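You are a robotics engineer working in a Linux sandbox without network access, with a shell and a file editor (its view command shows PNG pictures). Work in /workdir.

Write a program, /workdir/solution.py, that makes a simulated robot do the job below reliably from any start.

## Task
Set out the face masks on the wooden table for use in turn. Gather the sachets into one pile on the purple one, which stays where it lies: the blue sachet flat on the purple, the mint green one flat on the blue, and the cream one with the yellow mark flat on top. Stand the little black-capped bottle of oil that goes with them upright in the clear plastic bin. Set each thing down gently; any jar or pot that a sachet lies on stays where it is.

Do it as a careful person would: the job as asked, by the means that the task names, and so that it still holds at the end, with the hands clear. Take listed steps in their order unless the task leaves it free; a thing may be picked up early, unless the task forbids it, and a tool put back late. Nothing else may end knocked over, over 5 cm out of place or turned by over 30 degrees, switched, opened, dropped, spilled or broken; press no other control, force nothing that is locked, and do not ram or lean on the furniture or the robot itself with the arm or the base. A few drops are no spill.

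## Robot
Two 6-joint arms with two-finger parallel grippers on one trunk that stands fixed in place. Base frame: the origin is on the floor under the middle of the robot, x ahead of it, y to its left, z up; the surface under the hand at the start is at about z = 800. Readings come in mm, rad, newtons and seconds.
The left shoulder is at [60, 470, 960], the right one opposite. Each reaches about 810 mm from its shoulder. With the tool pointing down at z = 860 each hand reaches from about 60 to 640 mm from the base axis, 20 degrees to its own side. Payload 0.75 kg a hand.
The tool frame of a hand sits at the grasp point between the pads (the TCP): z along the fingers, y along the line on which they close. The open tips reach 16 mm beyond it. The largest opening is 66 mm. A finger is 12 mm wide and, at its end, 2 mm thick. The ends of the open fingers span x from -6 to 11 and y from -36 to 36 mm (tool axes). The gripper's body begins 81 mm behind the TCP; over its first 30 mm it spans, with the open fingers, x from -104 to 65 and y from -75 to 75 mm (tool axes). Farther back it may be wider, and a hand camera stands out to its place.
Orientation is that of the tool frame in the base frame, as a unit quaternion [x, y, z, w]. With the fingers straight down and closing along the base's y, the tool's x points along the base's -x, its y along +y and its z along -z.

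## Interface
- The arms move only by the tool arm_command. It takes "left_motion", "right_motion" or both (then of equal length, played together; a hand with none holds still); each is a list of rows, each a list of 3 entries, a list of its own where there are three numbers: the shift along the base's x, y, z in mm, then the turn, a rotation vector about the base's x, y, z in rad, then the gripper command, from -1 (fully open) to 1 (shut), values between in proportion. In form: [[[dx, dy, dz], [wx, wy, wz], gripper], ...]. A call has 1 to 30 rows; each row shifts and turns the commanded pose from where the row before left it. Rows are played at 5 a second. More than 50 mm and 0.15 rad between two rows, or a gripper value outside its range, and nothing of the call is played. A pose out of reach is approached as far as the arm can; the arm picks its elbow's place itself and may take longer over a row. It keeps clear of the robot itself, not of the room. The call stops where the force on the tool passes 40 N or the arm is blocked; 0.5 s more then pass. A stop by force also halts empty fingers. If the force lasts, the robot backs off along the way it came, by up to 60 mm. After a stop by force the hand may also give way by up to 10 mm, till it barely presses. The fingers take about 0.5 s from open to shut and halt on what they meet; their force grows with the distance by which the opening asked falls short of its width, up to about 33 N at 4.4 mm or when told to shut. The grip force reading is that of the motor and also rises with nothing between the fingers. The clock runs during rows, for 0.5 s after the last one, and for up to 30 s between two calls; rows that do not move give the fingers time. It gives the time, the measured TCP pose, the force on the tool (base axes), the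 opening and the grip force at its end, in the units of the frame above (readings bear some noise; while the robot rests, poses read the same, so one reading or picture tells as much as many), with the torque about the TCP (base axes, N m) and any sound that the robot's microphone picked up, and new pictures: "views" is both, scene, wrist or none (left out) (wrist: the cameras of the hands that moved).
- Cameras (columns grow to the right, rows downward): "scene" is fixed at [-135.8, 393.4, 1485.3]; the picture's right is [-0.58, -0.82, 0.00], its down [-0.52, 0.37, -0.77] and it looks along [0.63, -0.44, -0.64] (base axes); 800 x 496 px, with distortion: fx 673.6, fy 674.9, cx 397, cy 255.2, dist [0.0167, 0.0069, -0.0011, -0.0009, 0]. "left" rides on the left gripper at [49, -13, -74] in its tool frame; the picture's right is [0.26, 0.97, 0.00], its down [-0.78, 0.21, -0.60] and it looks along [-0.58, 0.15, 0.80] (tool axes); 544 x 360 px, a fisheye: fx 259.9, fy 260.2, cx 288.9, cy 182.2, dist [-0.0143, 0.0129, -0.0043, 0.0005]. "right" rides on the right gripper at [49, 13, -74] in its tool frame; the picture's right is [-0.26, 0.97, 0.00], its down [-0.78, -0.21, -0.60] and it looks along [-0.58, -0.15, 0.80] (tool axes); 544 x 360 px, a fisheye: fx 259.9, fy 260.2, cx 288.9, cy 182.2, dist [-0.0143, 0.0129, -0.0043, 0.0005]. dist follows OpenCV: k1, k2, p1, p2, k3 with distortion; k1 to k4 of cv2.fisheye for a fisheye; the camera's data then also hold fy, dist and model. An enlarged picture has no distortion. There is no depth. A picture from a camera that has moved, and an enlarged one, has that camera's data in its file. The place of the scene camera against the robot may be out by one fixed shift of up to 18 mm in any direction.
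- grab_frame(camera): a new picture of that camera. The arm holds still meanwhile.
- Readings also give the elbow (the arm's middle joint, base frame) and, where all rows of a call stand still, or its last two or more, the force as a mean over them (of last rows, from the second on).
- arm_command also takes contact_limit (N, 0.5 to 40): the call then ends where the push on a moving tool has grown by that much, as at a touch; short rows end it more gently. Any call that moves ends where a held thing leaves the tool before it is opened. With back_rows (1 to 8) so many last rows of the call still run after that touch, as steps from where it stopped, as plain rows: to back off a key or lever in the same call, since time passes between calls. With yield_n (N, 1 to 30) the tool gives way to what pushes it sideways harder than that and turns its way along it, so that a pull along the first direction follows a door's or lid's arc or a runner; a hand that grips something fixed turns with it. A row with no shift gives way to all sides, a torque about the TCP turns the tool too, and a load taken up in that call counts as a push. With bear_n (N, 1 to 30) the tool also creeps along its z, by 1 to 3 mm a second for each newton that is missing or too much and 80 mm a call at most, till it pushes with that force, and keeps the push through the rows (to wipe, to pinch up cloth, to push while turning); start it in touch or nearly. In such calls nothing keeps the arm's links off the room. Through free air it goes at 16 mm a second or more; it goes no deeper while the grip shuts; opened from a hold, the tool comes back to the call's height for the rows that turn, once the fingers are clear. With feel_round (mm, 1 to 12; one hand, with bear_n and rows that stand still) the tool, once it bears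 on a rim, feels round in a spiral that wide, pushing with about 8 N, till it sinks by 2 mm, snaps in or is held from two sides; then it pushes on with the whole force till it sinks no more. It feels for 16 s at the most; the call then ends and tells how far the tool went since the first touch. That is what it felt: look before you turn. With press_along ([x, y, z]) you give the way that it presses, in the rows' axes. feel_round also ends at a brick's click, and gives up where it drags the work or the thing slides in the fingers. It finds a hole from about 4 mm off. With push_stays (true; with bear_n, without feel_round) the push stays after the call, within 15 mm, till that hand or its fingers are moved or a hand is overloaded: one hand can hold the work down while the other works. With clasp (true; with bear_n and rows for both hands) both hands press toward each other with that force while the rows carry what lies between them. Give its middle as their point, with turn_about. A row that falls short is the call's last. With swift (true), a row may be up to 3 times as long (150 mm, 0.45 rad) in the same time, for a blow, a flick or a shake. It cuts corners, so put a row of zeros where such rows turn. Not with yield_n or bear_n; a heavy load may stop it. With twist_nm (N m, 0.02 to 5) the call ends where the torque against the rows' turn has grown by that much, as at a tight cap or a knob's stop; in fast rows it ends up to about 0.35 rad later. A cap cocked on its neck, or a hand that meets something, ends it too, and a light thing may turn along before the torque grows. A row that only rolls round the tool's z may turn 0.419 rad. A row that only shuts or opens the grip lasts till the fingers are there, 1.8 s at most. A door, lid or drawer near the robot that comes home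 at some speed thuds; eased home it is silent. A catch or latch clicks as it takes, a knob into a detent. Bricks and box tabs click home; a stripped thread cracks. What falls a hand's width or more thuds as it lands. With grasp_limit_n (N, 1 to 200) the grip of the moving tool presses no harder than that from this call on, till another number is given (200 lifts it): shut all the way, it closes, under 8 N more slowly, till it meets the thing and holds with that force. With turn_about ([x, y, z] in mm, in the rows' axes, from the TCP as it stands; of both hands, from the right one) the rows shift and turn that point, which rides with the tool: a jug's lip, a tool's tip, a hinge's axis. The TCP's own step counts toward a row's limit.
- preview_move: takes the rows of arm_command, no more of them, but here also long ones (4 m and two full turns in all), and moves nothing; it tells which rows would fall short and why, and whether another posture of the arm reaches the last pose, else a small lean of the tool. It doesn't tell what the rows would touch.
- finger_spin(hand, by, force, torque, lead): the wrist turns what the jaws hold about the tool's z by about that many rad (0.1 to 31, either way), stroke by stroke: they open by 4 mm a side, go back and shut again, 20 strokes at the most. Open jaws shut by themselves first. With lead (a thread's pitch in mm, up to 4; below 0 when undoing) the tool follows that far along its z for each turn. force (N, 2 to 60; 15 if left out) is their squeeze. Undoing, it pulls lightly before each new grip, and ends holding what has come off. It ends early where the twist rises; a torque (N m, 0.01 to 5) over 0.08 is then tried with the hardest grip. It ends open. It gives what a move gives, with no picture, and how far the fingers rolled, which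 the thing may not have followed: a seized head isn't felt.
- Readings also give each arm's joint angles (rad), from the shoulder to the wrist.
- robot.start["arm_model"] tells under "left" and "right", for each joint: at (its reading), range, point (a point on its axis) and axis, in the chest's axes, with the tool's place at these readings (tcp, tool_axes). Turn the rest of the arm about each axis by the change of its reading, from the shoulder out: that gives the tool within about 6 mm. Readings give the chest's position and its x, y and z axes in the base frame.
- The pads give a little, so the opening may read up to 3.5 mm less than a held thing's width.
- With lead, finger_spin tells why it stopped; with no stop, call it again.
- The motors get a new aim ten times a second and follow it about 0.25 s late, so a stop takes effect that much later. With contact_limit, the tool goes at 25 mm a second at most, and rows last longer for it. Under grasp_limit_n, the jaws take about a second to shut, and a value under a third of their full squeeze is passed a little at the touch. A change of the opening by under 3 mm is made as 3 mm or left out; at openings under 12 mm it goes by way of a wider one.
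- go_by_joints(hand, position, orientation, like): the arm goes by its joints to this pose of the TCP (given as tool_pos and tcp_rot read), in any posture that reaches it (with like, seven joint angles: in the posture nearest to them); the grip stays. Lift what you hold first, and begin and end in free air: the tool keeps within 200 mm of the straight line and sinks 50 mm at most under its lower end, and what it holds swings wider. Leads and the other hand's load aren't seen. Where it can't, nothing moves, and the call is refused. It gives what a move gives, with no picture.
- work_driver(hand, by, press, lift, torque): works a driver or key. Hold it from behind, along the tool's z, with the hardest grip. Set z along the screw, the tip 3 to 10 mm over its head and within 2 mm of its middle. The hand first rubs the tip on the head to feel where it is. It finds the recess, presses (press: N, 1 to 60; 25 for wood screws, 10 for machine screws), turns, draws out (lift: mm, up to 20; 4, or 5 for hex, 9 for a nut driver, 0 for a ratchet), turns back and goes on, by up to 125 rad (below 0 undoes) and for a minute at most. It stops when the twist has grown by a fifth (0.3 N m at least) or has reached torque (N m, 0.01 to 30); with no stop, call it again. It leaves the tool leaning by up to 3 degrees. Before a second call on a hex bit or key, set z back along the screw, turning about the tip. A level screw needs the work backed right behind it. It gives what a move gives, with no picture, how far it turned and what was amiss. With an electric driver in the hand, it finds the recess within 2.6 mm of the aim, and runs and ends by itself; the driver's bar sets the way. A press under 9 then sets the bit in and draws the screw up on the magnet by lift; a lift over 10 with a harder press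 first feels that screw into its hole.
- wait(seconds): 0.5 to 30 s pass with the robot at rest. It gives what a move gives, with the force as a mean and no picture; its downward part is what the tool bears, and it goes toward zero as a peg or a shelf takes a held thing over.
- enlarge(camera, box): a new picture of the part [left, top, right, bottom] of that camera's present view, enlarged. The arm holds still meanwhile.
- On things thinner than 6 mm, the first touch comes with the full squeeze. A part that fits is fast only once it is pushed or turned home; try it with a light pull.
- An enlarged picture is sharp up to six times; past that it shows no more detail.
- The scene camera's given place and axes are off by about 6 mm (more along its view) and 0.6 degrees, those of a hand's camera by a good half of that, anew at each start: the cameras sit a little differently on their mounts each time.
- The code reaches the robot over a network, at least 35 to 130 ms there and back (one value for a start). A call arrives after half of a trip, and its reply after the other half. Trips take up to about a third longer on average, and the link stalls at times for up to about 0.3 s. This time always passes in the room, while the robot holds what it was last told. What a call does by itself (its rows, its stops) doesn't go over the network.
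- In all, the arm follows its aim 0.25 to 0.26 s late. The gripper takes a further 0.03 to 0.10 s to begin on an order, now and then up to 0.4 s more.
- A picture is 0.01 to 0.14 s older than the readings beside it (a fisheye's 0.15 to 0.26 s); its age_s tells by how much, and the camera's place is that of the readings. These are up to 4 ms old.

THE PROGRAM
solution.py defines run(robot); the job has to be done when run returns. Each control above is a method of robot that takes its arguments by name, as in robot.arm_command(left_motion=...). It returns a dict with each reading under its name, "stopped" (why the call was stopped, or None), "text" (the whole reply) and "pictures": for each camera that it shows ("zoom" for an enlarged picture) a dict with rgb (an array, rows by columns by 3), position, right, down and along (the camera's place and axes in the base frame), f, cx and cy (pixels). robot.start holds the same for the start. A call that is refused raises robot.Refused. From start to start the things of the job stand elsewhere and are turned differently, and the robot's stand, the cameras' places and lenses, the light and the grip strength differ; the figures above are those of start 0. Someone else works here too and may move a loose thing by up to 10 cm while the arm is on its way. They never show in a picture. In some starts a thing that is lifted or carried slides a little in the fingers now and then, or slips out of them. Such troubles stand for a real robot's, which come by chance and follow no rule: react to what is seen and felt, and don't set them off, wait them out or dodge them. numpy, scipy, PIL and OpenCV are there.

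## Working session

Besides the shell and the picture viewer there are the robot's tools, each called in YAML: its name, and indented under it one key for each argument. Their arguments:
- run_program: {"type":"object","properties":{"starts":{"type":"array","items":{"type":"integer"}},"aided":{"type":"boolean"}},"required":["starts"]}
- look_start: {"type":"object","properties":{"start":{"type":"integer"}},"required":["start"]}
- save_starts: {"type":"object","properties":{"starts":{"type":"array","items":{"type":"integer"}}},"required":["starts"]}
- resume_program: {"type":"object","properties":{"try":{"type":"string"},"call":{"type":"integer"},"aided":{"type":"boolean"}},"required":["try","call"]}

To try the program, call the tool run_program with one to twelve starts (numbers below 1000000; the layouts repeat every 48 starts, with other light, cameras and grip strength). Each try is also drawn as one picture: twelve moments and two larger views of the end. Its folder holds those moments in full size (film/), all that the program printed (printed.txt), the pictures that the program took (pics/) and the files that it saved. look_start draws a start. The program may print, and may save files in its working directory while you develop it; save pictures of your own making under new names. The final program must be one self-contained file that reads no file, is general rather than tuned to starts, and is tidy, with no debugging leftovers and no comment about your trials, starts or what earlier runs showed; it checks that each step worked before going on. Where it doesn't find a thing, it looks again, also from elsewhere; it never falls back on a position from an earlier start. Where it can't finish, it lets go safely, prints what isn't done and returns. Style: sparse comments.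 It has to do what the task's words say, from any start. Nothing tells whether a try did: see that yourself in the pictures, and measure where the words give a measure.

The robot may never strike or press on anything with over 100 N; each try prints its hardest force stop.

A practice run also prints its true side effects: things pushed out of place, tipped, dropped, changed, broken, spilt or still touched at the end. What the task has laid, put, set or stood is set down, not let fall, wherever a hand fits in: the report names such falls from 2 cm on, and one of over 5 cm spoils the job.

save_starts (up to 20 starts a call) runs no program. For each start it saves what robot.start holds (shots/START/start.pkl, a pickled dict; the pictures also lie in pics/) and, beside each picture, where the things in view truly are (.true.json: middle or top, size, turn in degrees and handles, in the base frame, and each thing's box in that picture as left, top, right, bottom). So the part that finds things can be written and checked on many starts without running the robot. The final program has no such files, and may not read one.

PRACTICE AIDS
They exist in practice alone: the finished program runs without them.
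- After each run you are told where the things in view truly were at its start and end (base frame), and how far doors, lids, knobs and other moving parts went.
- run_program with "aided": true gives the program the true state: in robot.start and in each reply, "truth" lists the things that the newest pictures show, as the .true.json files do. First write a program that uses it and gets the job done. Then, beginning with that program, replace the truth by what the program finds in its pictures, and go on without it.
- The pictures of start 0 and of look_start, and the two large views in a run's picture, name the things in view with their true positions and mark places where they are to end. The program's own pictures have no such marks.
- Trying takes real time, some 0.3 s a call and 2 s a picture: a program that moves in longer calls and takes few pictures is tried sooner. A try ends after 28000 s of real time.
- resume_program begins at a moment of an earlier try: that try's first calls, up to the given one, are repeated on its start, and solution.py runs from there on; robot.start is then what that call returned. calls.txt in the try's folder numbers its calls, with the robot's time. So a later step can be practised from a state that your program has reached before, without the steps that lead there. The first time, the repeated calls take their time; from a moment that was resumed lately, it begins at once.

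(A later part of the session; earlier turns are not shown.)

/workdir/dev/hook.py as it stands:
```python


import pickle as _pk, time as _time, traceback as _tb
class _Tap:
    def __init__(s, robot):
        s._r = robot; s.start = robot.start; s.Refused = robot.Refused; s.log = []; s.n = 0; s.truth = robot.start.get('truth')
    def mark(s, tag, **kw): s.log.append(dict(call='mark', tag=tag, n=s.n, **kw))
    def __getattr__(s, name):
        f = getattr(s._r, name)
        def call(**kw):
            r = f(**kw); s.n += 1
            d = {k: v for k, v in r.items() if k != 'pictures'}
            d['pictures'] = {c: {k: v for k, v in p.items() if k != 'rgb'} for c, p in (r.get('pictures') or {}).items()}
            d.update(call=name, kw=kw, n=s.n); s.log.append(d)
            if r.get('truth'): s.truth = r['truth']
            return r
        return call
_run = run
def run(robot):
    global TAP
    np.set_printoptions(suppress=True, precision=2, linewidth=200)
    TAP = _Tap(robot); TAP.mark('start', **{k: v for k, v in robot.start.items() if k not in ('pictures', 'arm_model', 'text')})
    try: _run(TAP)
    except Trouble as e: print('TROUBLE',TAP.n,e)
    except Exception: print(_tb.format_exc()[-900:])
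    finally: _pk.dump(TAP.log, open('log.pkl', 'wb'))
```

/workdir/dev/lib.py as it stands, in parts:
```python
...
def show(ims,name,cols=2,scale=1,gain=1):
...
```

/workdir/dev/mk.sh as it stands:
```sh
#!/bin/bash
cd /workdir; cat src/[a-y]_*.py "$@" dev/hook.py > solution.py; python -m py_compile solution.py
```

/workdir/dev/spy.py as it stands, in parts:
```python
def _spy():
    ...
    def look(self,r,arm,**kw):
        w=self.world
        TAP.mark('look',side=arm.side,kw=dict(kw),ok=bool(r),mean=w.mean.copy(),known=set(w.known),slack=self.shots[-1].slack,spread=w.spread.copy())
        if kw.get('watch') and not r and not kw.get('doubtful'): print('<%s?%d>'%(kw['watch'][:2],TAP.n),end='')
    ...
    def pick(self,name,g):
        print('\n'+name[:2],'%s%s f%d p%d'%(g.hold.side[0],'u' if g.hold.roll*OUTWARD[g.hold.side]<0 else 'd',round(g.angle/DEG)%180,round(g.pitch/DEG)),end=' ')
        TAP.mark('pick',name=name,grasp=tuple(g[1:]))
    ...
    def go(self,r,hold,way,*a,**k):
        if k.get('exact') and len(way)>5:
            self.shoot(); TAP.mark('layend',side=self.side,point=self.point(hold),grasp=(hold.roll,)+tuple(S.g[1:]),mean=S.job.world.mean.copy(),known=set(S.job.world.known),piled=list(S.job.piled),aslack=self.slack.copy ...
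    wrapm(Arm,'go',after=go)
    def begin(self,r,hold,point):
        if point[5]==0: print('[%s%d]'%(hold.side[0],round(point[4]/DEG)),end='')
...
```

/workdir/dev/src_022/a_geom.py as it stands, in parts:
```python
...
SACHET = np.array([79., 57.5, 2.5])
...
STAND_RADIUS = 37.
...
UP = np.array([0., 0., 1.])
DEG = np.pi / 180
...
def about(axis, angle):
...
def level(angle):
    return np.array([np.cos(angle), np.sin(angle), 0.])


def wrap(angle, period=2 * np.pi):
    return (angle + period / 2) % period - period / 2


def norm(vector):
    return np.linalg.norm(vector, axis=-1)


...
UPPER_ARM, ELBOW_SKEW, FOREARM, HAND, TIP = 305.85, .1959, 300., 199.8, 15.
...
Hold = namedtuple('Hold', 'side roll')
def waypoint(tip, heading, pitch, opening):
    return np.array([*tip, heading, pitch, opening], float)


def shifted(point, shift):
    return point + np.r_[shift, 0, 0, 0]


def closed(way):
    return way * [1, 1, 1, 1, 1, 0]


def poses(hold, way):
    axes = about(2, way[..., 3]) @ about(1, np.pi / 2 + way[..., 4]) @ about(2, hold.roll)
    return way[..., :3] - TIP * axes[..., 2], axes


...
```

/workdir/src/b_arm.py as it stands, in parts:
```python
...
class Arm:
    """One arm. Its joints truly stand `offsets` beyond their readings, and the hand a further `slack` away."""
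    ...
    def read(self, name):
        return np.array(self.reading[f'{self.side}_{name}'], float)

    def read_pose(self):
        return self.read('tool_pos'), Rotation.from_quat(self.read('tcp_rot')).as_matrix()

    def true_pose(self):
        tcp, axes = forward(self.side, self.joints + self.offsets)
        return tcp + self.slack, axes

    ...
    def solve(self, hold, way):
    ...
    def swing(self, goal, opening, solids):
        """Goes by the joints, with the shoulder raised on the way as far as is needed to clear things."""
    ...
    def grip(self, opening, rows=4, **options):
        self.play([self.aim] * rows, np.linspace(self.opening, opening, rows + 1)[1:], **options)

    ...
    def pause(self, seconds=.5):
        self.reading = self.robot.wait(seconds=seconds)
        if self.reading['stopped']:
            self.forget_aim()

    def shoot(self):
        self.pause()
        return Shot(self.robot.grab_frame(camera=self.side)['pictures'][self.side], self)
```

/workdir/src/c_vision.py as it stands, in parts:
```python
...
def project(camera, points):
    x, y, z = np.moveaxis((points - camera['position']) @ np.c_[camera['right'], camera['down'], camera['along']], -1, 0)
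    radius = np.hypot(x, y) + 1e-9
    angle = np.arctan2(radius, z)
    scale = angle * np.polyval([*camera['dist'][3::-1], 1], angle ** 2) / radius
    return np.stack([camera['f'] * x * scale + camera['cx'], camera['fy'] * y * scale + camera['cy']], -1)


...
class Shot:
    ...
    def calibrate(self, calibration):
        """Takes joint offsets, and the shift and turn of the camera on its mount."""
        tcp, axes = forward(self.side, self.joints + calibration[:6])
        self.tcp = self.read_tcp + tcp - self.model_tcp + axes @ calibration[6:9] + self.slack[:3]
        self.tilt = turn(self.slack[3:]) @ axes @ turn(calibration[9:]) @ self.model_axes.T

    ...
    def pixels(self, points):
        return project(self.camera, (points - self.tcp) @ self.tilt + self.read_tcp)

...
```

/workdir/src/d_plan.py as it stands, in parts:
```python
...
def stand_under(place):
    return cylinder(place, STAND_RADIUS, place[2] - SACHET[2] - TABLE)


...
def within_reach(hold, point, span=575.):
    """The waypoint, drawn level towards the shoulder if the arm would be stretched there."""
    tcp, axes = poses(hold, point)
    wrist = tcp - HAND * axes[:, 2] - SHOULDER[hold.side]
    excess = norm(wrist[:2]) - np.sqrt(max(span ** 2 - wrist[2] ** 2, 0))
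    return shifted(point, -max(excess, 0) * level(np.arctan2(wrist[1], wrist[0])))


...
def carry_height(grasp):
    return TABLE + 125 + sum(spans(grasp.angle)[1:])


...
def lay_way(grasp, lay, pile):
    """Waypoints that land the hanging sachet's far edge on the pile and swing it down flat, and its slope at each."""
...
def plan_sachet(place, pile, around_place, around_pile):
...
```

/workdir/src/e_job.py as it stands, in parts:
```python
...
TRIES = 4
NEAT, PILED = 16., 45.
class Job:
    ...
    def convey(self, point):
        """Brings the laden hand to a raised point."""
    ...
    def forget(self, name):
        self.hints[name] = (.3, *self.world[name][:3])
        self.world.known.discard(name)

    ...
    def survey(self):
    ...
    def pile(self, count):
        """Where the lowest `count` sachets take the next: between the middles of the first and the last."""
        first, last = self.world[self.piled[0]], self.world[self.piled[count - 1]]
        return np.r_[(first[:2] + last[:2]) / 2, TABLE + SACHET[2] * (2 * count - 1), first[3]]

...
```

```bash
cd /workdir; export OMP_NUM_THREADS=1 OPENBLAS_NUM_THREADS=1; ls runs | tr '\n' ' '; for n in 17 18 19; do echo; echo == $n; python dev/arc2.py $n 2>&1 | cut -c1-260; done; grep -n "grasp_limit" runs/019_start21/solution.py runs/018_*/solution.py | head
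```

```text
002_start1 005_start0 006_start0 007_start0 008_start17 009_start17 010_start15 010_start17 010_start5 011_start15 011_start17 011_start19 011_start5 012_start0 012_start1 012_start21 012_start29 012_start3 012_start4 013_start10 013_start15 013_start17 013_start28 013_start36 013_start42 013_start44 013_start7 014_start1 014_start21 014_start29 014_start3 014_start35 014_start4 015_start21 015_start29 015_start3 015_start4 016_start0 016_start10 016_start21 016_start22 016_start29 016_start3 016_start4 017_start10 017_start21 018_start21 019_start21 019_start29 020_start10 020_start12 020_start14 020_start2 020_start43 020_start6 021_start12 021_start20 021_start23 021_start24 021_start30 021_start33 021_start39 021_start60 022_start10 022_start14 022_start2 022_start22 022_start29 022_start43 023_start11 023_start13 023_start16 023_start18 023_start22 023_start25 023_start8 023_start9 024_start102 024_start113 024_start117 024_start122 024_start123 024_start124 024_start127 024_start130 024_start132 024_start136 024_start143 024_start96 
== 17

 10 blue f114: || 23/9 19/8 23/9 25/9 26/10 27/9 27/9 w 1.0 33.1

== 18

 21 blue f102: 2/1 1/4 1/4 1/4 4/5 10/4 12/5 14/5 15/4 13/4 || 22/8 22/8 17/7 20/7 20/6 20/7 19/6 w 1.1 33.5
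 21 mint f90: 0/0 0/4 -6/4 -1/4 -8/5 -8/5 1/4 -3/4 -4/5 -3/4 -6/5 || -9/6 -11/4 -10/5 -11/4 -7/4 -2/4 -1/3 w 0.4 33.5
 21 cream f90: 0/1 1/4 0/3 -5/5 2/5 6/5 11/4 11/5 -16/5 -18/5 -19/4 || -4/6 -3/5 -3/5 -9/5 -9/3 -9/4 -9/4 w 0.4 32.7

== 19

 21 blue f102: 2/1 2/4 2/4 5/4 6/4 8/5 8/5 11/5 12/4 12/4 || 16/7 13/9 14/8 16/7 16/7 16/7 17/6 w 1.3 5.9
 21 mint f90: 0/2 2/5 2/4 2/4 0/5 2/3 2/3 2/5 2/5 2/4 2/3 || -7/5 -4/5 -3/4 -4/5 -3/5 -4/4 -5/5 w 0.9 33.3
 21 cream f90: 1/4 2/3 0/4 -5/5 -2/5 -5/6 -1/6 5/7 2/7 1/7 || -5/7 -5/4 -5/6 -5/3 -6/4 -6/2 -6/3 w 0.9 32.7
 29 blue f90: 1/1 0/5 11/6 30/8 37/10 37/10 37/10 35/9 -2/7 -2/6 || 33/6 31/6 28/6 26/5 23/4 23/5 24/4 w 1.1 4.5
 29 mint f102: 2/2 2/5 3/4 3/6 1/7 2/7 2/6 5/7 2/7 7/7 3/6 2/6 || 5/6 5/6 6/6 7/5 7/5 7/5 7/4 w 1.5 16.2
 29 cream f90: -1/2 0/5 2/6 6/7 5/5 -3/6 -3/4 0/5 1/3 1/4 1/3 || -14/7 -12/7 -13/6 -14/7 -14/6 -14/6 -14/7 w 1.7 13.9
runs/019_start21/solution.py:963:        arm.grip(0, grasp_limit_n=PINCH_FORCE[name])
```

```bash
cd /workdir; cat > dev/side.py <<'E'


def run(robot):
    job=Job(robot); job.survey(); name='mint'
    place,solids=job.world[name],job.solids(name)
    grasp,lay=plan_sachet(place,job.pile(1),solids,solids+[stand_under(place)])
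    job.pick(name,grasp)
    target=np.array([450,80,1080.])
    L=job.convey(waypoint(target,-45*DEG,70*DEG,0))
    R=job.arms['right']; hold=Hold('right',0)
    point=waypoint(np.zeros(3),45*DEG,-8*DEG,66); axes=poses(hold,point)[1]
    point[:3]=target-axes@[-.22,0,.975]*210-axes@[49,13,-74-TIP]
    R.swing(R.solve(hold,point[None])[0],66,job.solids())
    for pitch in (70,40,20,85):
        L.go(grasp.hold,[L.point(grasp.hold),waypoint(target,-45*DEG,pitch*DEG,0)],10)
        sh=R.shoot(); sh.calibrate(job.world['right']); u,v=sh.pixels(L.point(grasp.hold)[:3])
        robot.enlarge(camera='right',box=[int(u-90),int(max(v-50,0)),int(u+90),int(max(v-50,0)+160)])
        print(pitch,L.read('width'),L.read('finger_force'))
E
dev/mk.sh dev/spy.py dev/side.py
```

```text
(no output)
```

run_program:
  starts: [9]
  aided: true

```text
start 9: the program ran to its end; ended at 77 s after 39 calls; force stops 0; side effects: mask cucumber is still touched; picture: runs/025_start9/film.png
truly, at the start (base frame, mm): oil dropper bottle middle [400.0, 56.0, 840.0], turned -90.0 degrees; clear organiser bin top [530.0, -134.0, 803.0], turned 0.0 degrees; face mask sachet middle [370.0, -84.0, 897.0], turned -90.0 degrees; face mask sachet middle [527.0, 90.0, 802.0], turned 118.0 degrees; face mask sachet middle [580.0, 266.0, 855.0], turned -90.0 degrees; face mask sachet middle [380.0, 196.0, 855.0], turned -90.0 degrees; cotton bud pot middle [370.0, -84.0, 847.0], turned -90.0 degrees; lid middle [400.0, 56.0, 874.0], turned -90.0 degrees; clay mask jar middle [380.0, 196.0, 825.0], turned -90.0 degrees; clear organiser bin middle [530.0, -134.0, 837.0], turned 0.0 degrees; face cream jar middle [580.0, 266.0, 825.0], turned -90.0 degrees
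truly, at the end (base frame, mm): oil dropper bottle middle [400.0, 56.0, 840.0], turned -90.0 degrees; clear organiser bin top [530.0, -134.0, 803.0], turned 0.0 degrees; face mask sachet middle [370.0, -84.0, 897.0], turned -90.0 degrees; face mask sachet middle [527.0, 90.0, 802.0], turned 118.0 degrees; face mask sachet middle [461.0, 83.0, 1036.0]; face mask sachet middle [380.0, 196.0, 855.0], turned -90.0 degrees; lid middle [400.0, 56.0, 874.0], turned -90.0 degrees; cotton bud pot middle [370.0, -84.0, 847.0], turned -90.0 degrees; clay mask jar middle [380.0, 196.0, 825.0], turned -90.0 degrees; clear organiser bin middle [530.0, -134.0, 837.0], turned 0.0 degrees; lid middle [580.0, 266.0, 848.0], turned -90.0 degrees; face cream jar middle [580.0, 266.0, 825.0], turned -90.0 degrees
truly, parts that move: dial turns from 0 (shut) to 355 (open) degrees: 0 at the start, 0 to 0 on the way, 0 at the end
views 5
mi lu f90 p20 TROUBLE 39 a picture shows no table
```

```bash
cd /workdir; ls runs/025_start9/pics | tail -4; python - <<'E'
s=open('dev/side.py').read()
s=s.replace("sh=R.shoot(); sh.calibrate(job.world['right']); u,v=sh.pixels(L.point(grasp.hold)[:3])","R.pause(); cam=robot.grab_frame(camera='right')['pictures']['right']; tcp,ax=R.true_pose(); t0,a0=R.read_pose(); u,v=project(cam,(L.point(grasp.hold)[:3]-tcp)@ax@a0.T+t0)")
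open('dev/side.py','w').write(s)
E
dev/mk.sh dev/spy.py dev/side.py
```

```text
036_left.json
036_left.png
049_right.json
049_right.png
```

run_program:
  starts: [9]
  aided: true

```text
start 9: the program ran to its end; ended at 81 s after 44 calls; force stops 0; side effects: mask cucumber is still touched; picture: runs/026_start9/film.png
truly, at the start (base frame, mm): oil dropper bottle middle [400.0, 56.0, 840.0], turned -90.0 degrees; clear organiser bin top [530.0, -134.0, 803.0], turned 0.0 degrees; face mask sachet middle [370.0, -84.0, 897.0], turned -90.0 degrees; face mask sachet middle [527.0, 90.0, 802.0], turned 118.0 degrees; face mask sachet middle [580.0, 266.0, 855.0], turned -90.0 degrees; face mask sachet middle [380.0, 196.0, 855.0], turned -90.0 degrees; cotton bud pot middle [370.0, -84.0, 847.0], turned -90.0 degrees; lid middle [400.0, 56.0, 874.0], turned -90.0 degrees; clay mask jar middle [380.0, 196.0, 825.0], turned -90.0 degrees; clear organiser bin middle [530.0, -134.0, 837.0], turned 0.0 degrees; face cream jar middle [580.0, 266.0, 825.0], turned -90.0 degrees
truly, at the end (base frame, mm): oil dropper bottle middle [400.0, 56.0, 840.0], turned -90.0 degrees; clear organiser bin top [530.0, -134.0, 803.0], turned 0.0 degrees; face mask sachet middle [370.0, -84.0, 897.0], turned -90.0 degrees; face mask sachet middle [527.0, 90.0, 802.0], turned 118.0 degrees; face mask sachet middle [452.0, 58.0, 1037.0]; face mask sachet middle [380.0, 196.0, 855.0], turned -90.0 degrees; lid middle [400.0, 56.0, 874.0], turned -90.0 degrees; cotton bud pot middle [370.0, -84.0, 847.0], turned -90.0 degrees; clay mask jar middle [380.0, 196.0, 825.0], turned -90.0 degrees; clear organiser bin middle [530.0, -134.0, 837.0], turned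 0.0 degrees; lid middle [580.0, 266.0, 848.0], turned -90.0 degrees; face cream jar middle [580.0, 266.0, 825.0], turned -90.0 degrees
truly, parts that move: dial turns from 0 (shut) to 355 (open) degrees: 0 at the start, 0 to 0 on the way, 0 at the end
views 5
mi lu f90 p20 70 0.7 28.1
40 0.7 28.1
TROUBLE 44 the left arm cannot take up a planned pose
```

```bash
cd /workdir; python - <<'E'
exec(open('/workdir/dev/lib.py').read())
F=sorted(glob.glob('runs/026_start9/pics/*.png'))[-4:]; print(F)
ims=[]
for f in F:
    im=cv2.imread(f)[:,:,::-1]; im=cv2.resize(im,None,fx=420/im.shape[0],fy=420/im.shape[0],interpolation=cv2.INTER_AREA); ims.append(im)
show(ims,'a',cols=2,gain=1.5)
E
```

```text
['runs/026_start9/pics/049_right.png', 'runs/026_start9/pics/050_zoom.png', 'runs/026_start9/pics/054_right.png', 'runs/026_start9/pics/055_zoom.png']
```

View /workdir/view/a.png

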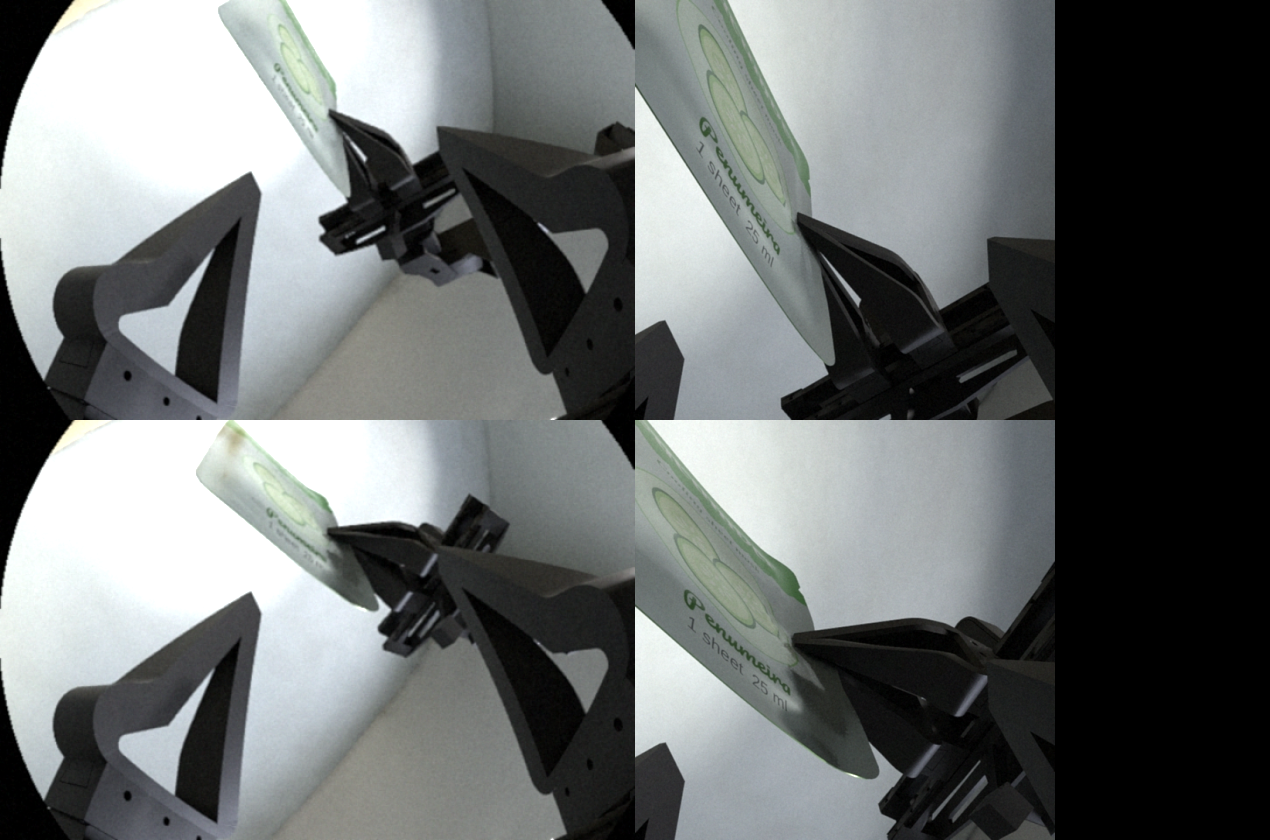

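```bash
cd /workdir; cat > dev/deep.py <<'E'

DEEP=36.
def spans(angle):
    shares = np.abs(level(angle)[:2]) + 1e-9
    rim = min(*SACHET[:2] / shares, 95)
    return rim, rim - DEEP, (SACHET[:2] - 4) @ shares + 4

def drawn_by(grasp):
    need=STAND_RADIUS+2.5-spans(grasp.angle)[1]
    return need if need>0 else 0

def pinch_way(grasp, place, back):
    heading, rim = place[3] + grasp.angle, spans(grasp.angle)[0]
    ahead = level(heading)
    across = ahead * np.sin(grasp.pitch) + UP * np.cos(grasp.pitch)
    pinch = place[:3] - ahead * back
    def lower_tip(forward, rise, opening):
        return waypoint(pinch + ahead * forward + UP * rise + across * opening / 2, heading, grasp.pitch, opening)
    inside = lower_tip(0, -8 - (rim - back) * np.tan(grasp.pitch - 5 * DEG) - .15 * (rim - SACHET[1]), 46)
    return np.array([shifted(inside, -ahead * (rim - back + 12)), inside, lower_tip(-1.5, 2, 26), lower_tip(1, .22 * (2*STAND_RADIUS), 14)])

def grasp_way(grasp, place):
    heading, (rim, back, front) = place[3] + grasp.angle, spans(grasp.angle)
    ahead = level(heading); d=drawn_by(grasp)
    first=pinch_way(grasp,place,back+d); inside=first[1]
    pinch = place[:3] - ahead * (back+d)
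    hanging = waypoint(pinch + UP * (back + front + 36) + ahead * 20, heading, grasp.hang, 0)
    return np.array([within_reach(grasp.hold, shifted(first[0], UP * 130 - ahead * 25)),
                     shifted(first[0], UP * 60 - ahead * 8), *first,
                     waypoint(pinch + UP * .7 * (back + d + STAND_RADIUS) + ahead * 14, heading, grasp.pitch + 16 * DEG, 0),
                     within_reach(grasp.hold, hanging), within_reach(grasp.hold, shifted(hanging, UP * max(carry_height(grasp) - hanging[2], 0)))])

def release_way(hold, last):
    ahead, pitch = level(last[3]), last[4]
    opened = np.r_[last[:3] + 12 * (ahead * np.sin(pitch) + UP * np.cos(pitch)), last[3:5], 24]
    drawn = shifted(opened, -ahead * (DEEP+4) - 12*UP)
    return np.array([last, opened, drawn, shifted(drawn, UP * 70 - ahead * 15), within_reach(hold, shifted(drawn, UP * 150 - ahead * 20))])

def measure(job,arm,hold,grasp,name,tag=''):
    TAP.grab_frame(camera=arm.side); pt=arm.point(hold); P=job.T0; tip=pt[:3]-job.dT
    W=[t for t in TAP.truth if 'sachet' in t['name'] and 'centre' in t and norm(np.array(t['centre'])-tip)<110 and ('corners' in t or t['centre'][2]>830)]
    if not W: print('?',end=' '); return
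    t=min(W,key=lambda t:norm(np.array(t['centre'])-tip)); H=about(2,pt[3]); c=np.array(t['centre'])-tip; lat=H[:,1]; u=c-lat*(c@lat); u/=norm(u)
    if 'corners' in t:
        C=np.array(t['corners'],float); e=max([C[1]-C[0]+C[2]-C[3],C[2]-C[1]+C[3]-C[0]],key=norm); n=np.cross(C[1]-C[0],C[2]-C[1]); n/=norm(n); u=np.cross(lat,n); u*=np.sign(u@c)
    else: e=level(np.radians(t['yaw']+90)); u=H[:,0]
    tw=wrap(np.arctan2(e@lat,e@u)+grasp.angle,np.pi)/DEG
    print('%s%d/%d/%d^%d'%(tag,round(tw),round(np.hypot(c@u,c@lat)-spans(grasp.angle)[1]),round(c@lat),round(np.arctan2(-u[2],u@H[:,0])/DEG-pt[4]/DEG)),end=' ')

def pick(self, name, grasp):
    def way(): return grasp_way(grasp, self.world[name])
    arm, hold = self.begin(grasp.hold, way()[0]), grasp.hold
    for step in range(3):
        self.look(arm, watch=name, doubtful=True)
        if step==1:
            P=self.world[name]; t=min([t for t in TAP.truth if 'sachet' in t['name'] and 'centre' in t],key=lambda t:norm(np.array(t['centre'])-P[:3])); self.T0=np.array(t['centre']); self.dT=P[:3]-self.T0
        arm.go(hold, way()[step:step + 2], 12 if step < 2 else 8, exact=step > 0)
    W=way(); place=self.world[name]; d=drawn_by(grasp); ahead=level(W[0][3])
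    self.stands.setdefault(name, stand_under(place)); self.forget(name)
    if d:
        arm.go(hold, W[3:6], 4); arm.grip(0)
        second=pinch_way(grasp,place-np.r_[ahead*d,0],spans(grasp.angle)[1])
        a=closed(W[5]); b=shifted(a,-ahead*(d+1)-6*UP)
        arm.go(hold,[a,b],4); arm.go(hold,[b,shifted(W[4],-ahead*d),shifted(second[1],-ahead*d),second[1]],4,exact=True)
        measure(self,arm,hold,grasp,name,'D')
        arm.go(hold,second[1:],4)
    else: arm.go(hold, W[3:6], 4)
    arm.grip(0); print('w%.1f'%arm.read('width'),end=' ')
    lift=W[5:]; self.load, lift[0, 5] = grasp, 0
    measure(self,arm,hold,grasp,name)
    arm.go(hold, lift); measure(self,arm,hold,grasp,name)
Job.pick=pick
_lay=Job.lay
def lay(self,name,l):
    g=self.load; arm=self.convey(lay_way(g,l,self.pile(len(self.piled)))[0][0]); measure(self,arm,g.hold,g,name); _lay(self,name,l)
Job.lay=lay
NEAT=999; PILED=999
Job.stand_bottle=lambda self: None
E
python - <<'E'
s=open('/workdir/dev/spy.py').read()
s=s.replace("            self.shoot(); TAP.mark('layend'","            self.shoot()\n            if 'measure' in globals(): measure(S.job,self,hold,S.g,'','|')\n            TAP.mark('layend'")
open('/workdir/dev/spy.py','w').write(s)
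E
dev/mk.sh dev/deep.py dev/spy.py
```

```text
(no output)
```

run_program:
  starts: [9,18,25,29]
  aided: true

```text
start 9: the program ran to its end; ended at 539 s after 281 calls; force stops 0; side effects: none; picture: runs/027_start9/film.png
truly, at the start (base frame, mm): oil dropper bottle middle [400.0, 56.0, 840.0], turned -90.0 degrees; clear organiser bin top [530.0, -134.0, 803.0], turned 0.0 degrees; face mask sachet middle [370.0, -84.0, 897.0], turned -90.0 degrees; face mask sachet middle [527.0, 90.0, 802.0], turned 118.0 degrees; face mask sachet middle [580.0, 266.0, 855.0], turned -90.0 degrees; face mask sachet middle [380.0, 196.0, 855.0], turned -90.0 degrees; cotton bud pot middle [370.0, -84.0, 847.0], turned -90.0 degrees; lid middle [400.0, 56.0, 874.0], turned -90.0 degrees; clay mask jar middle [380.0, 196.0, 825.0], turned -90.0 degrees; clear organiser bin middle [530.0, -134.0, 837.0], turned 0.0 degrees; face cream jar middle [580.0, 266.0, 825.0], turned -90.0 degrees
truly, at the end (base frame, mm): oil dropper bottle middle [400.0, 56.0, 840.0], turned -90.0 degrees; clear organiser bin top [530.0, -134.0, 803.0], turned 0.0 degrees; face mask sachet middle [411.0, -1.0, 886.0]; face mask sachet middle [527.0, 90.0, 802.0], turned 118.0 degrees; face mask sachet middle [580.0, 266.0, 855.0], turned -90.0 degrees; face mask sachet middle [380.0, 196.0, 855.0], turned -90.0 degrees; dial middle [-50.0, -720.0, 868.0], turned to 0.0 degrees (shut 0.0, open 355.0)
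truly, parts that move: dial turns from 0 (shut) to 355 (open) degrees: 0 at the start, 0 to 0 on the way, 0 at the end
views 5
bl ru f90 p20 Setback: the right arm stopped: stopped in row 4 (right hand): the held thing left the tool; the commanded pose is now the measured one
@31 
bl lu f90 p20 D-77/36/52^158 w0.0 -77/34/52^157 ? >-62 p67/80 s45 ? ? <bl?94>Setback: the blue sachet is not to be seen
@156 Setback: the blue sachet is not to be seen
@218 Setback: the blue sachet is not to be seen
@280 Not done: the blue sachet is not on the pile; the mint sachet is not on the pile; the cream sachet is not on the pile

start 18: the program ran to its end; ended at 205 s after 131 calls; force stops 0; side effects: none; picture: runs/027_start18/film.png
truly, at the start (base frame, mm): oil dropper bottle middle [400.0, 103.0, 840.0], turned -90.0 degrees; clear organiser bin top [527.0, -132.0, 803.0], turned -163.0 degrees; face mask sachet middle [370.0, -37.0, 897.0], turned -90.0 degrees; face mask sachet middle [607.0, 97.0, 802.0], turned -87.0 degrees; face mask sachet middle [580.0, 313.0, 855.0], turned -90.0 degrees; face mask sachet middle [380.0, 243.0, 855.0], turned -90.0 degrees; cotton bud pot middle [370.0, -37.0, 847.0], turned -90.0 degrees; lid middle [400.0, 103.0, 874.0], turned -90.0 degrees; clear organiser bin middle [527.0, -132.0, 837.0], turned -163.0 degrees; clay mask jar middle [380.0, 243.0, 825.0], turned -90.0 degrees
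truly, at the end (base frame, mm): oil dropper bottle middle [400.0, 103.0, 840.0], turned -90.0 degrees; clear organiser bin top [527.0, -132.0, 803.0], turned -163.0 degrees; face mask sachet middle [598.0, 99.0, 807.0]; face mask sachet middle [607.0, 97.0, 802.0], turned -87.0 degrees; face mask sachet middle [597.0, 78.0, 811.0]; face mask sachet middle [593.0, 81.0, 815.0]; lid middle [380.0, 243.0, 848.0], turned -90.0 degrees; clay mask jar middle [380.0, 243.0, 825.0], turned -90.0 degrees; lid middle [580.0, 312.0, 848.0], turned -90.0 degrees
views 5
bl ld f0 p20 w1.5 0/3/1^-3 1/0/2^6 >-17 p47/48 s0 9/3/7^11 |13/-3/1^-24 (-11 0 t13) 
mi lu f114 p20 D2/-3/0^-22 w0.7 2/6/1^-5 26/-15/-11^93 >-57 p38/40 s0 -19/13/-7^13 |-22/11/-11^-13 (12 -15 t-20) 
cr lu f90 p20 D-1/-4/1^-22 w0.9 0/5/1^-5 -2/2/3^7 >-67 p47/48 s0 -7/4/0^9 |-27/8/-13^-19 (2 -11 t-23) Done: the sachets are piled and the bottle stands in the bin.

start 25: the program ran to its end; ended at 223 s after 143 calls; force stops 0; side effects: none; picture: runs/027_start25/film.png
truly, at the start (base frame, mm): oil dropper bottle middle [400.0, 31.0, 840.0], turned -90.0 degrees; clear organiser bin top [521.0, -185.0, 803.0], turned 5.0 degrees; face mask sachet middle [370.0, -109.0, 897.0], turned -90.0 degrees; face mask sachet middle [576.0, 20.0, 802.0], turned 179.0 degrees; face mask sachet middle [580.0, 241.0, 855.0], turned -90.0 degrees; face mask sachet middle [380.0, 171.0, 855.0], turned -90.0 degrees; cotton bud pot middle [370.0, -109.0, 847.0], turned -90.0 degrees; lid middle [400.0, 31.0, 874.0], turned -90.0 degrees; clay mask jar middle [380.0, 171.0, 825.0], turned -90.0 degrees; clear organiser bin middle [521.0, -185.0, 837.0], turned 5.0 degrees; face cream jar middle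 [580.0, 241.0, 825.0], turned -90.0 degrees
truly, at the end (base frame, mm): oil dropper bottle middle [400.0, 31.0, 840.0], turned -90.0 degrees; clear organiser bin top [521.0, -185.0, 803.0], turned 5.0 degrees; face mask sachet middle [599.0, 0.0, 806.0]; face mask sachet middle [571.0, 19.0, 802.0], turned -178.0 degrees; face mask sachet middle [608.0, 10.0, 810.0]; face mask sachet middle [600.0, 16.0, 814.0]
views 5
bl ru f90 p20 D-19/3/-17^-24 w1.4 -17/10/-17^-9 13/8/-18^-7 >+18 p47/48 s20 -38/8/-24^6 |-22/10/-24^-25 (20 -18 t-19) 
mi lu f90 p20 D-2/-4/-3^-23 w0.2 -1/6/0^-7 6/9/5^2 >-62 p38/40 s0 8/11/4^9 |23/14/14^-16 (13 20 t19) 
cr lu f90 p20 D-2/-3/1^-22 w0.6 -1/5/1^-4 -2/5/2^3 >-61 p38/40 s0 18/4/14^6 |-1/6/11^-18 (2 9 t3) Done: the sachets are piled and the bottle stands in the bin.

start 29: the program ran to its end; ended at 221 s after 146 calls; force stops 0; side effects: none; picture: runs/027_start29/film.png
truly, at the start (base frame, mm): oil dropper bottle middle [450.0, 49.0, 840.0], turned -90.0 degrees; clear organiser bin top [556.0, -184.0, 803.0], turned 178.0 degrees; face mask sachet middle [420.0, -91.0, 897.0], turned -90.0 degrees; face mask sachet middle [618.0, 62.0, 802.0], turned 44.0 degrees; face mask sachet middle [630.0, 259.0, 855.0], turned -90.0 degrees; face mask sachet middle [430.0, 189.0, 855.0], turned -90.0 degrees; cotton bud pot middle [420.0, -91.0, 847.0], turned -90.0 degrees; lid middle [450.0, 49.0, 874.0], turned -90.0 degrees; clay mask jar middle [430.0, 189.0, 825.0], turned -90.0 degrees; clear organiser bin middle [556.0, -184.0, 837.0], turned 178.0 degrees; face cream jar middle [630.0, 259.0, 825.0], turned -90.0 degrees
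truly, at the end (base frame, mm): oil dropper bottle middle [450.0, 49.0, 840.0], turned -90.0 degrees; clear organiser bin top [556.0, -184.0, 803.0], turned 178.0 degrees; face mask sachet middle [616.0, 88.0, 807.0]; face mask sachet middle [618.0, 62.0, 802.0], turned 44.0 degrees; face mask sachet middle [623.0, 77.0, 810.0]; face mask sachet middle [631.0, 71.0, 814.0]; dial middle [0.0, -720.0, 868.0], turned to 0.0 degrees (shut 0.0, open 355.0); kitchen timer middle [0.0, -720.0, 837.0], turned -170.0 degrees
truly, parts that move: dial turns from 0 (shut) to 355 (open) degrees: 0 at the start, 0 to 0 on the way, 0 at the end
views 5
bl ru f90 p20 D2/-5/-2^-23 w0.6 -8/4/-7^-4 -2/9/-6^2 >+34 p38/40 s45 15/10/2^11 |41/14/18^-18 <bl?59>(13 26 t38) 
mi lu f102 p20 D-5/-1/-8^-22 w0.4 -4/7/-8^-5 6/6/2^2 >-66 p38/40 s0 11/8/1^6 |19/10/6^-14 (0 9 t19) 
cr lu f90 p20 D-1/-4/-1^-23 w0.4 -1/6/-2^-5 -1/-11/10^92 >-66 p38/40 s0 22/13/9^10 |24/10/9^-15 (3 9 t23) Done: the sachets are piled and the bottle stands in the bin.
```

```bash
cd /workdir; python - <<'E'
s=open('dev/deep.py').read()
m=s[s.index('def measure'):s.index('def pick')]
open('dev/soft.py','w').write('\n'+m+'''
GAP=[0.]
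GAPS={'blue':3.6,'mint':2.8,'cream':2.0}
_play=Arm.play
def play(self,aims,openings,**k):
    _play(self,aims,[max(o,GAP[0]) for o in openings],**k)
    if self.opening==GAP[0]: self.opening=0
Arm.play=play
def pick(self, name, grasp):
    def way(): return grasp_way(grasp, self.world[name])
    arm, hold = self.begin(grasp.hold, way()[0]), grasp.hold
    GAP[0]=GAPS[name]
    for step in range(3):
        self.look(arm, watch=name, doubtful=True)
        if step==1:
            P=self.world[name]; t=min([t for t in TAP.truth if 'sachet' in t['name'] and 'centre' in t],key=lambda t:norm(np.array(t['centre'])-P[:3])); self.T0=np.array(t['centre']); self.dT=P[:3]-self.T0
        arm.go(hold, way()[step:step + 2], 12 if step < 2 else 8, exact=step > 0)
    W=way(); place=self.world[name]
    self.stands.setdefault(name, stand_under(place)); self.forget(name)
    arm.go(hold, W[3:6], 4)
    arm.grip(0,1); arm.pause(); print('w%.1f/%d'%(arm.read('width'),arm.read('finger_force')),end=' ')
    lift=W[5:]; self.load, lift[0, 5] = grasp, 0
    measure(self,arm,hold,grasp,name)
    arm.go(hold, lift); measure(self,arm,hold,grasp,name)
Job.pick=pick
_lay=Job.lay
def lay(self,name,l):
    g=self.load; hi=lay_way(g,l,self.pile(len(self.piled)))[0][0]; arm=self.convey(hi); measure(self,arm,g.hold,g,name)
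    arm.pause(10); measure(self,arm,g.hold,g,name,'W')
    for i in range(2):
        b=within_reach(g.hold,hi+[-50,50,0,0,0,0]); arm.go(g.hold,[hi,b,hi],20); measure(self,arm,g.hold,g,name,'T')
    for i in range(2):
        b=within_reach(g.hold,np.r_[hi[:4],75*DEG,0]); arm.go(g.hold,[hi,b,hi],20); measure(self,arm,g.hold,g,name,'P')
    print('w%.1f/%d'%(arm.read('width'),arm.read('finger_force')),end=' ')
    _lay(self,name,l)
Job.lay=lay
NEAT=999; PILED=999; TRIES=1
Job.stand_bottle=lambda self: None
''')
E
dev/mk.sh dev/soft.py dev/spy.py
```

```text
(no output)
```

run_program:
  starts: [9,8,25]
  aided: true

```text
start 9: the program ran to its end; ended at 274 s after 158 calls; force stops 0; side effects: none; picture: runs/028_start9/film.png
truly, at the start (base frame, mm): oil dropper bottle middle [400.0, 56.0, 840.0], turned -90.0 degrees; clear organiser bin top [530.0, -134.0, 803.0], turned 0.0 degrees; face mask sachet middle [370.0, -84.0, 897.0], turned -90.0 degrees; face mask sachet middle [527.0, 90.0, 802.0], turned 118.0 degrees; face mask sachet middle [580.0, 266.0, 855.0], turned -90.0 degrees; face mask sachet middle [380.0, 196.0, 855.0], turned -90.0 degrees; cotton bud pot middle [370.0, -84.0, 847.0], turned -90.0 degrees; lid middle [400.0, 56.0, 874.0], turned -90.0 degrees; clay mask jar middle [380.0, 196.0, 825.0], turned -90.0 degrees; clear organiser bin middle [530.0, -134.0, 837.0], turned 0.0 degrees; face cream jar middle [580.0, 266.0, 825.0], turned -90.0 degrees
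truly, at the end (base frame, mm): oil dropper bottle middle [400.0, 56.0, 840.0], turned -90.0 degrees; clear organiser bin top [530.0, -134.0, 803.0], turned 0.0 degrees; face mask sachet middle [533.0, 85.0, 807.0]; face mask sachet middle [527.0, 90.0, 802.0], turned 118.0 degrees; face mask sachet middle [527.0, 82.0, 811.0]; face mask sachet middle [532.0, 82.0, 815.0]; lid middle [380.0, 196.0, 848.0], turned -90.0 degrees; dial middle [-50.0, -720.0, 868.0], turned to 0.0 degrees (shut 0.0, open 355.0)
truly, parts that move: dial turns from 0 (shut) to 355 (open) degrees: 0 at the start, 0 to 0 on the way, 0 at the end
views 5
bl lu f102 p20 w4.0/0 2/4/-2^-2 4/3/0^8 >-62 p57/57 s0 2/7/-2^15 W0/8/-5^15 T-1/8/-5^15 T-1/7/-4^15 P7/9/-5^13 P-2/8/-5^15 w4.0/0 |2/9/-1^-42 (9 2 t4) 
mi lu f90 p20 w2.2/0 -1/3/0^-4 6/6/-9^2 >-72 p57/57 s0 -7/8/-8^15 W-5/8/-5^15 T-4/9/-5^16 T-2/11/-4^16 P-2/10/-3^15 P-1/9/-3^15 w2.5/0 |-2/10/-4^-42 (3 -4 t-1) 
cr lu f90 p20 w2.2/1 0/1/2^-6 0/3/2^9 >-62 p38/40 s0 -3/3/1^22 W-5/4/-2^22 T-5/4/-2^23 T-5/4/-1^23 P-7/6/-3^21 P-2/8/1^22 w2.2/1 |1/6/2^-22 (6 3 t2) Done: the sachets are piled and the bottle stands in the bin.

start 8: the program ran to its end; ended at 291 s after 160 calls; force stops 0; side effects: none; picture: runs/028_start8/film.png
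truly, at the start (base frame, mm): oil dropper bottle middle [400.0, 119.0, 840.0], turned -90.0 degrees; clear organiser bin top [524.0, -116.0, 803.0], turned -4.0 degrees; face mask sachet middle [370.0, -21.0, 897.0], turned -90.0 degrees; face mask sachet middle [595.0, 160.0, 802.0], turned -164.0 degrees; face mask sachet middle [580.0, 329.0, 855.0], turned -90.0 degrees; face mask sachet middle [380.0, 259.0, 855.0], turned -90.0 degrees; cotton bud pot middle [370.0, -21.0, 847.0], turned -90.0 degrees; lid middle [400.0, 119.0, 874.0], turned -90.0 degrees; clay mask jar middle [380.0, 259.0, 825.0], turned -90.0 degrees; clear organiser bin middle [524.0, -116.0, 837.0], turned -4.0 degrees; face cream jar middle [580.0, 329.0, 825.0], turned -90.0 degrees
truly, at the end (base frame, mm): oil dropper bottle middle [400.0, 119.0, 840.0], turned -90.0 degrees; clear organiser bin top [524.0, -116.0, 803.0], turned -4.0 degrees; face mask sachet middle [607.0, 158.0, 807.0]; face mask sachet middle [595.0, 160.0, 802.0], turned -164.0 degrees; face mask sachet middle [602.0, 159.0, 811.0]; face mask sachet middle [599.0, 155.0, 815.0]; lid middle [380.0, 259.0, 848.0], turned -90.0 degrees; clay mask jar middle [380.0, 259.0, 825.0], turned -90.0 degrees; lid middle [580.0, 327.0, 848.0], turned -90.0 degrees; dial middle [-50.0, -720.0, 868.0], turned to 0.0 degrees (shut 0.0, open 355.0)
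truly, parts that move: dial turns from 0 (shut) to 355 (open) degrees: 0 at the start, 0 to 0 on the way, 0 at the end
views 5
bl lu f102 p20 w3.2/0 0/3/-3^-2 31/2/-4^-6 >-5 p57/57 s0 2/4/1^13 W-4/4/0^14 T2/5/-1^13 T2/4/-1^13 P-3/6/1^14 P-4/6/0^14 w3.2/0 |0/-1/5^-41 (11 0 t3) 
mi lu f90 p20 w2.9/0 0/4/1^-4 -3/4/-2^10 >+5 p57/57 s0 -5/7/-3^15 W-5/6/-4^15 T-4/6/-3^16 T-4/5/-2^15 P-4/6/-2^14 P-4/5/-2^15 w2.9/0 |0/6/2^-39 (-2 2 t-1) 
cr lu f90 p20 w2.2/1 2/3/3^-5 -4/4/-2^8 >+5 p57/57 s0 -7/6/-3^14 W-7/7/-2^14 T-8/7/-3^15 T-8/8/-4^14 P-7/7/-3^13 P-6/9/-2^14 w2.3/0 |-6/7/-2^-39 (1 -5 t-5) Done: the sachets are piled and the bottle stands in the bin.

start 25: the program ran to its end; ended at 219 s after 124 calls; force stops 0; side effects: mask blueberry was dropped, not set down; face mask sachet was let fall 5 cm into its place; picture: runs/028_start25/film.png
truly, at the start (base frame, mm): oil dropper bottle middle [400.0, 31.0, 840.0], turned -90.0 degrees; clear organiser bin top [521.0, -185.0, 803.0], turned 5.0 degrees; face mask sachet middle [370.0, -109.0, 897.0], turned -90.0 degrees; face mask sachet middle [576.0, 20.0, 802.0], turned 179.0 degrees; face mask sachet middle [580.0, 241.0, 855.0], turned -90.0 degrees; face mask sachet middle [380.0, 171.0, 855.0], turned -90.0 degrees; cotton bud pot middle [370.0, -109.0, 847.0], turned -90.0 degrees; lid middle [400.0, 31.0, 874.0], turned -90.0 degrees; clay mask jar middle [380.0, 171.0, 825.0], turned -90.0 degrees; clear organiser bin middle [521.0, -185.0, 837.0], turned 5.0 degrees; face cream jar middle [580.0, 241.0, 825.0], turned -90.0 degrees
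truly, at the end (base frame, mm): oil dropper bottle middle [400.0, 32.0, 840.0], turned -90.0 degrees; clear organiser bin top [521.0, -185.0, 803.0], turned 5.0 degrees; face mask sachet middle [372.0, -30.0, 826.0]; face mask sachet middle [576.0, 20.0, 802.0], turned 179.0 degrees; face mask sachet middle [580.0, 241.0, 855.0], turned -90.0 degrees; face mask sachet middle [380.0, 171.0, 855.0], turned -90.0 degrees
views 5
bl ru f90 p20 w4.2/0 1/3/0^-5 ? >+18 p47/48 s20 ? ? ? ? ? ? w4.6/0 ? <bl?63>Setback: the blue sachet is not to be seen
@123 Not done: the blue sachet is not on the pile; the mint sachet is not on the pile; the cream sachet is not on the pile
```

```bash
cd /workdir; python - <<'E'
s=open('dev/soft.py').read()
s=s.replace("GAPS={'blue':3.6,'mint':2.8,'cream':2.0}","GAPS={'blue':1.6,'mint':0.6,'cream':1.1}")
s=s.replace("    arm.pause(10); measure(self,arm,g.hold,g,name,'W')\n","").replace("for i in range(2):","for i in range(1):")
open('dev/soft.py','w').write(s)
E
dev/mk.sh dev/soft.py dev/spy.py
```

```text
(no output)
```

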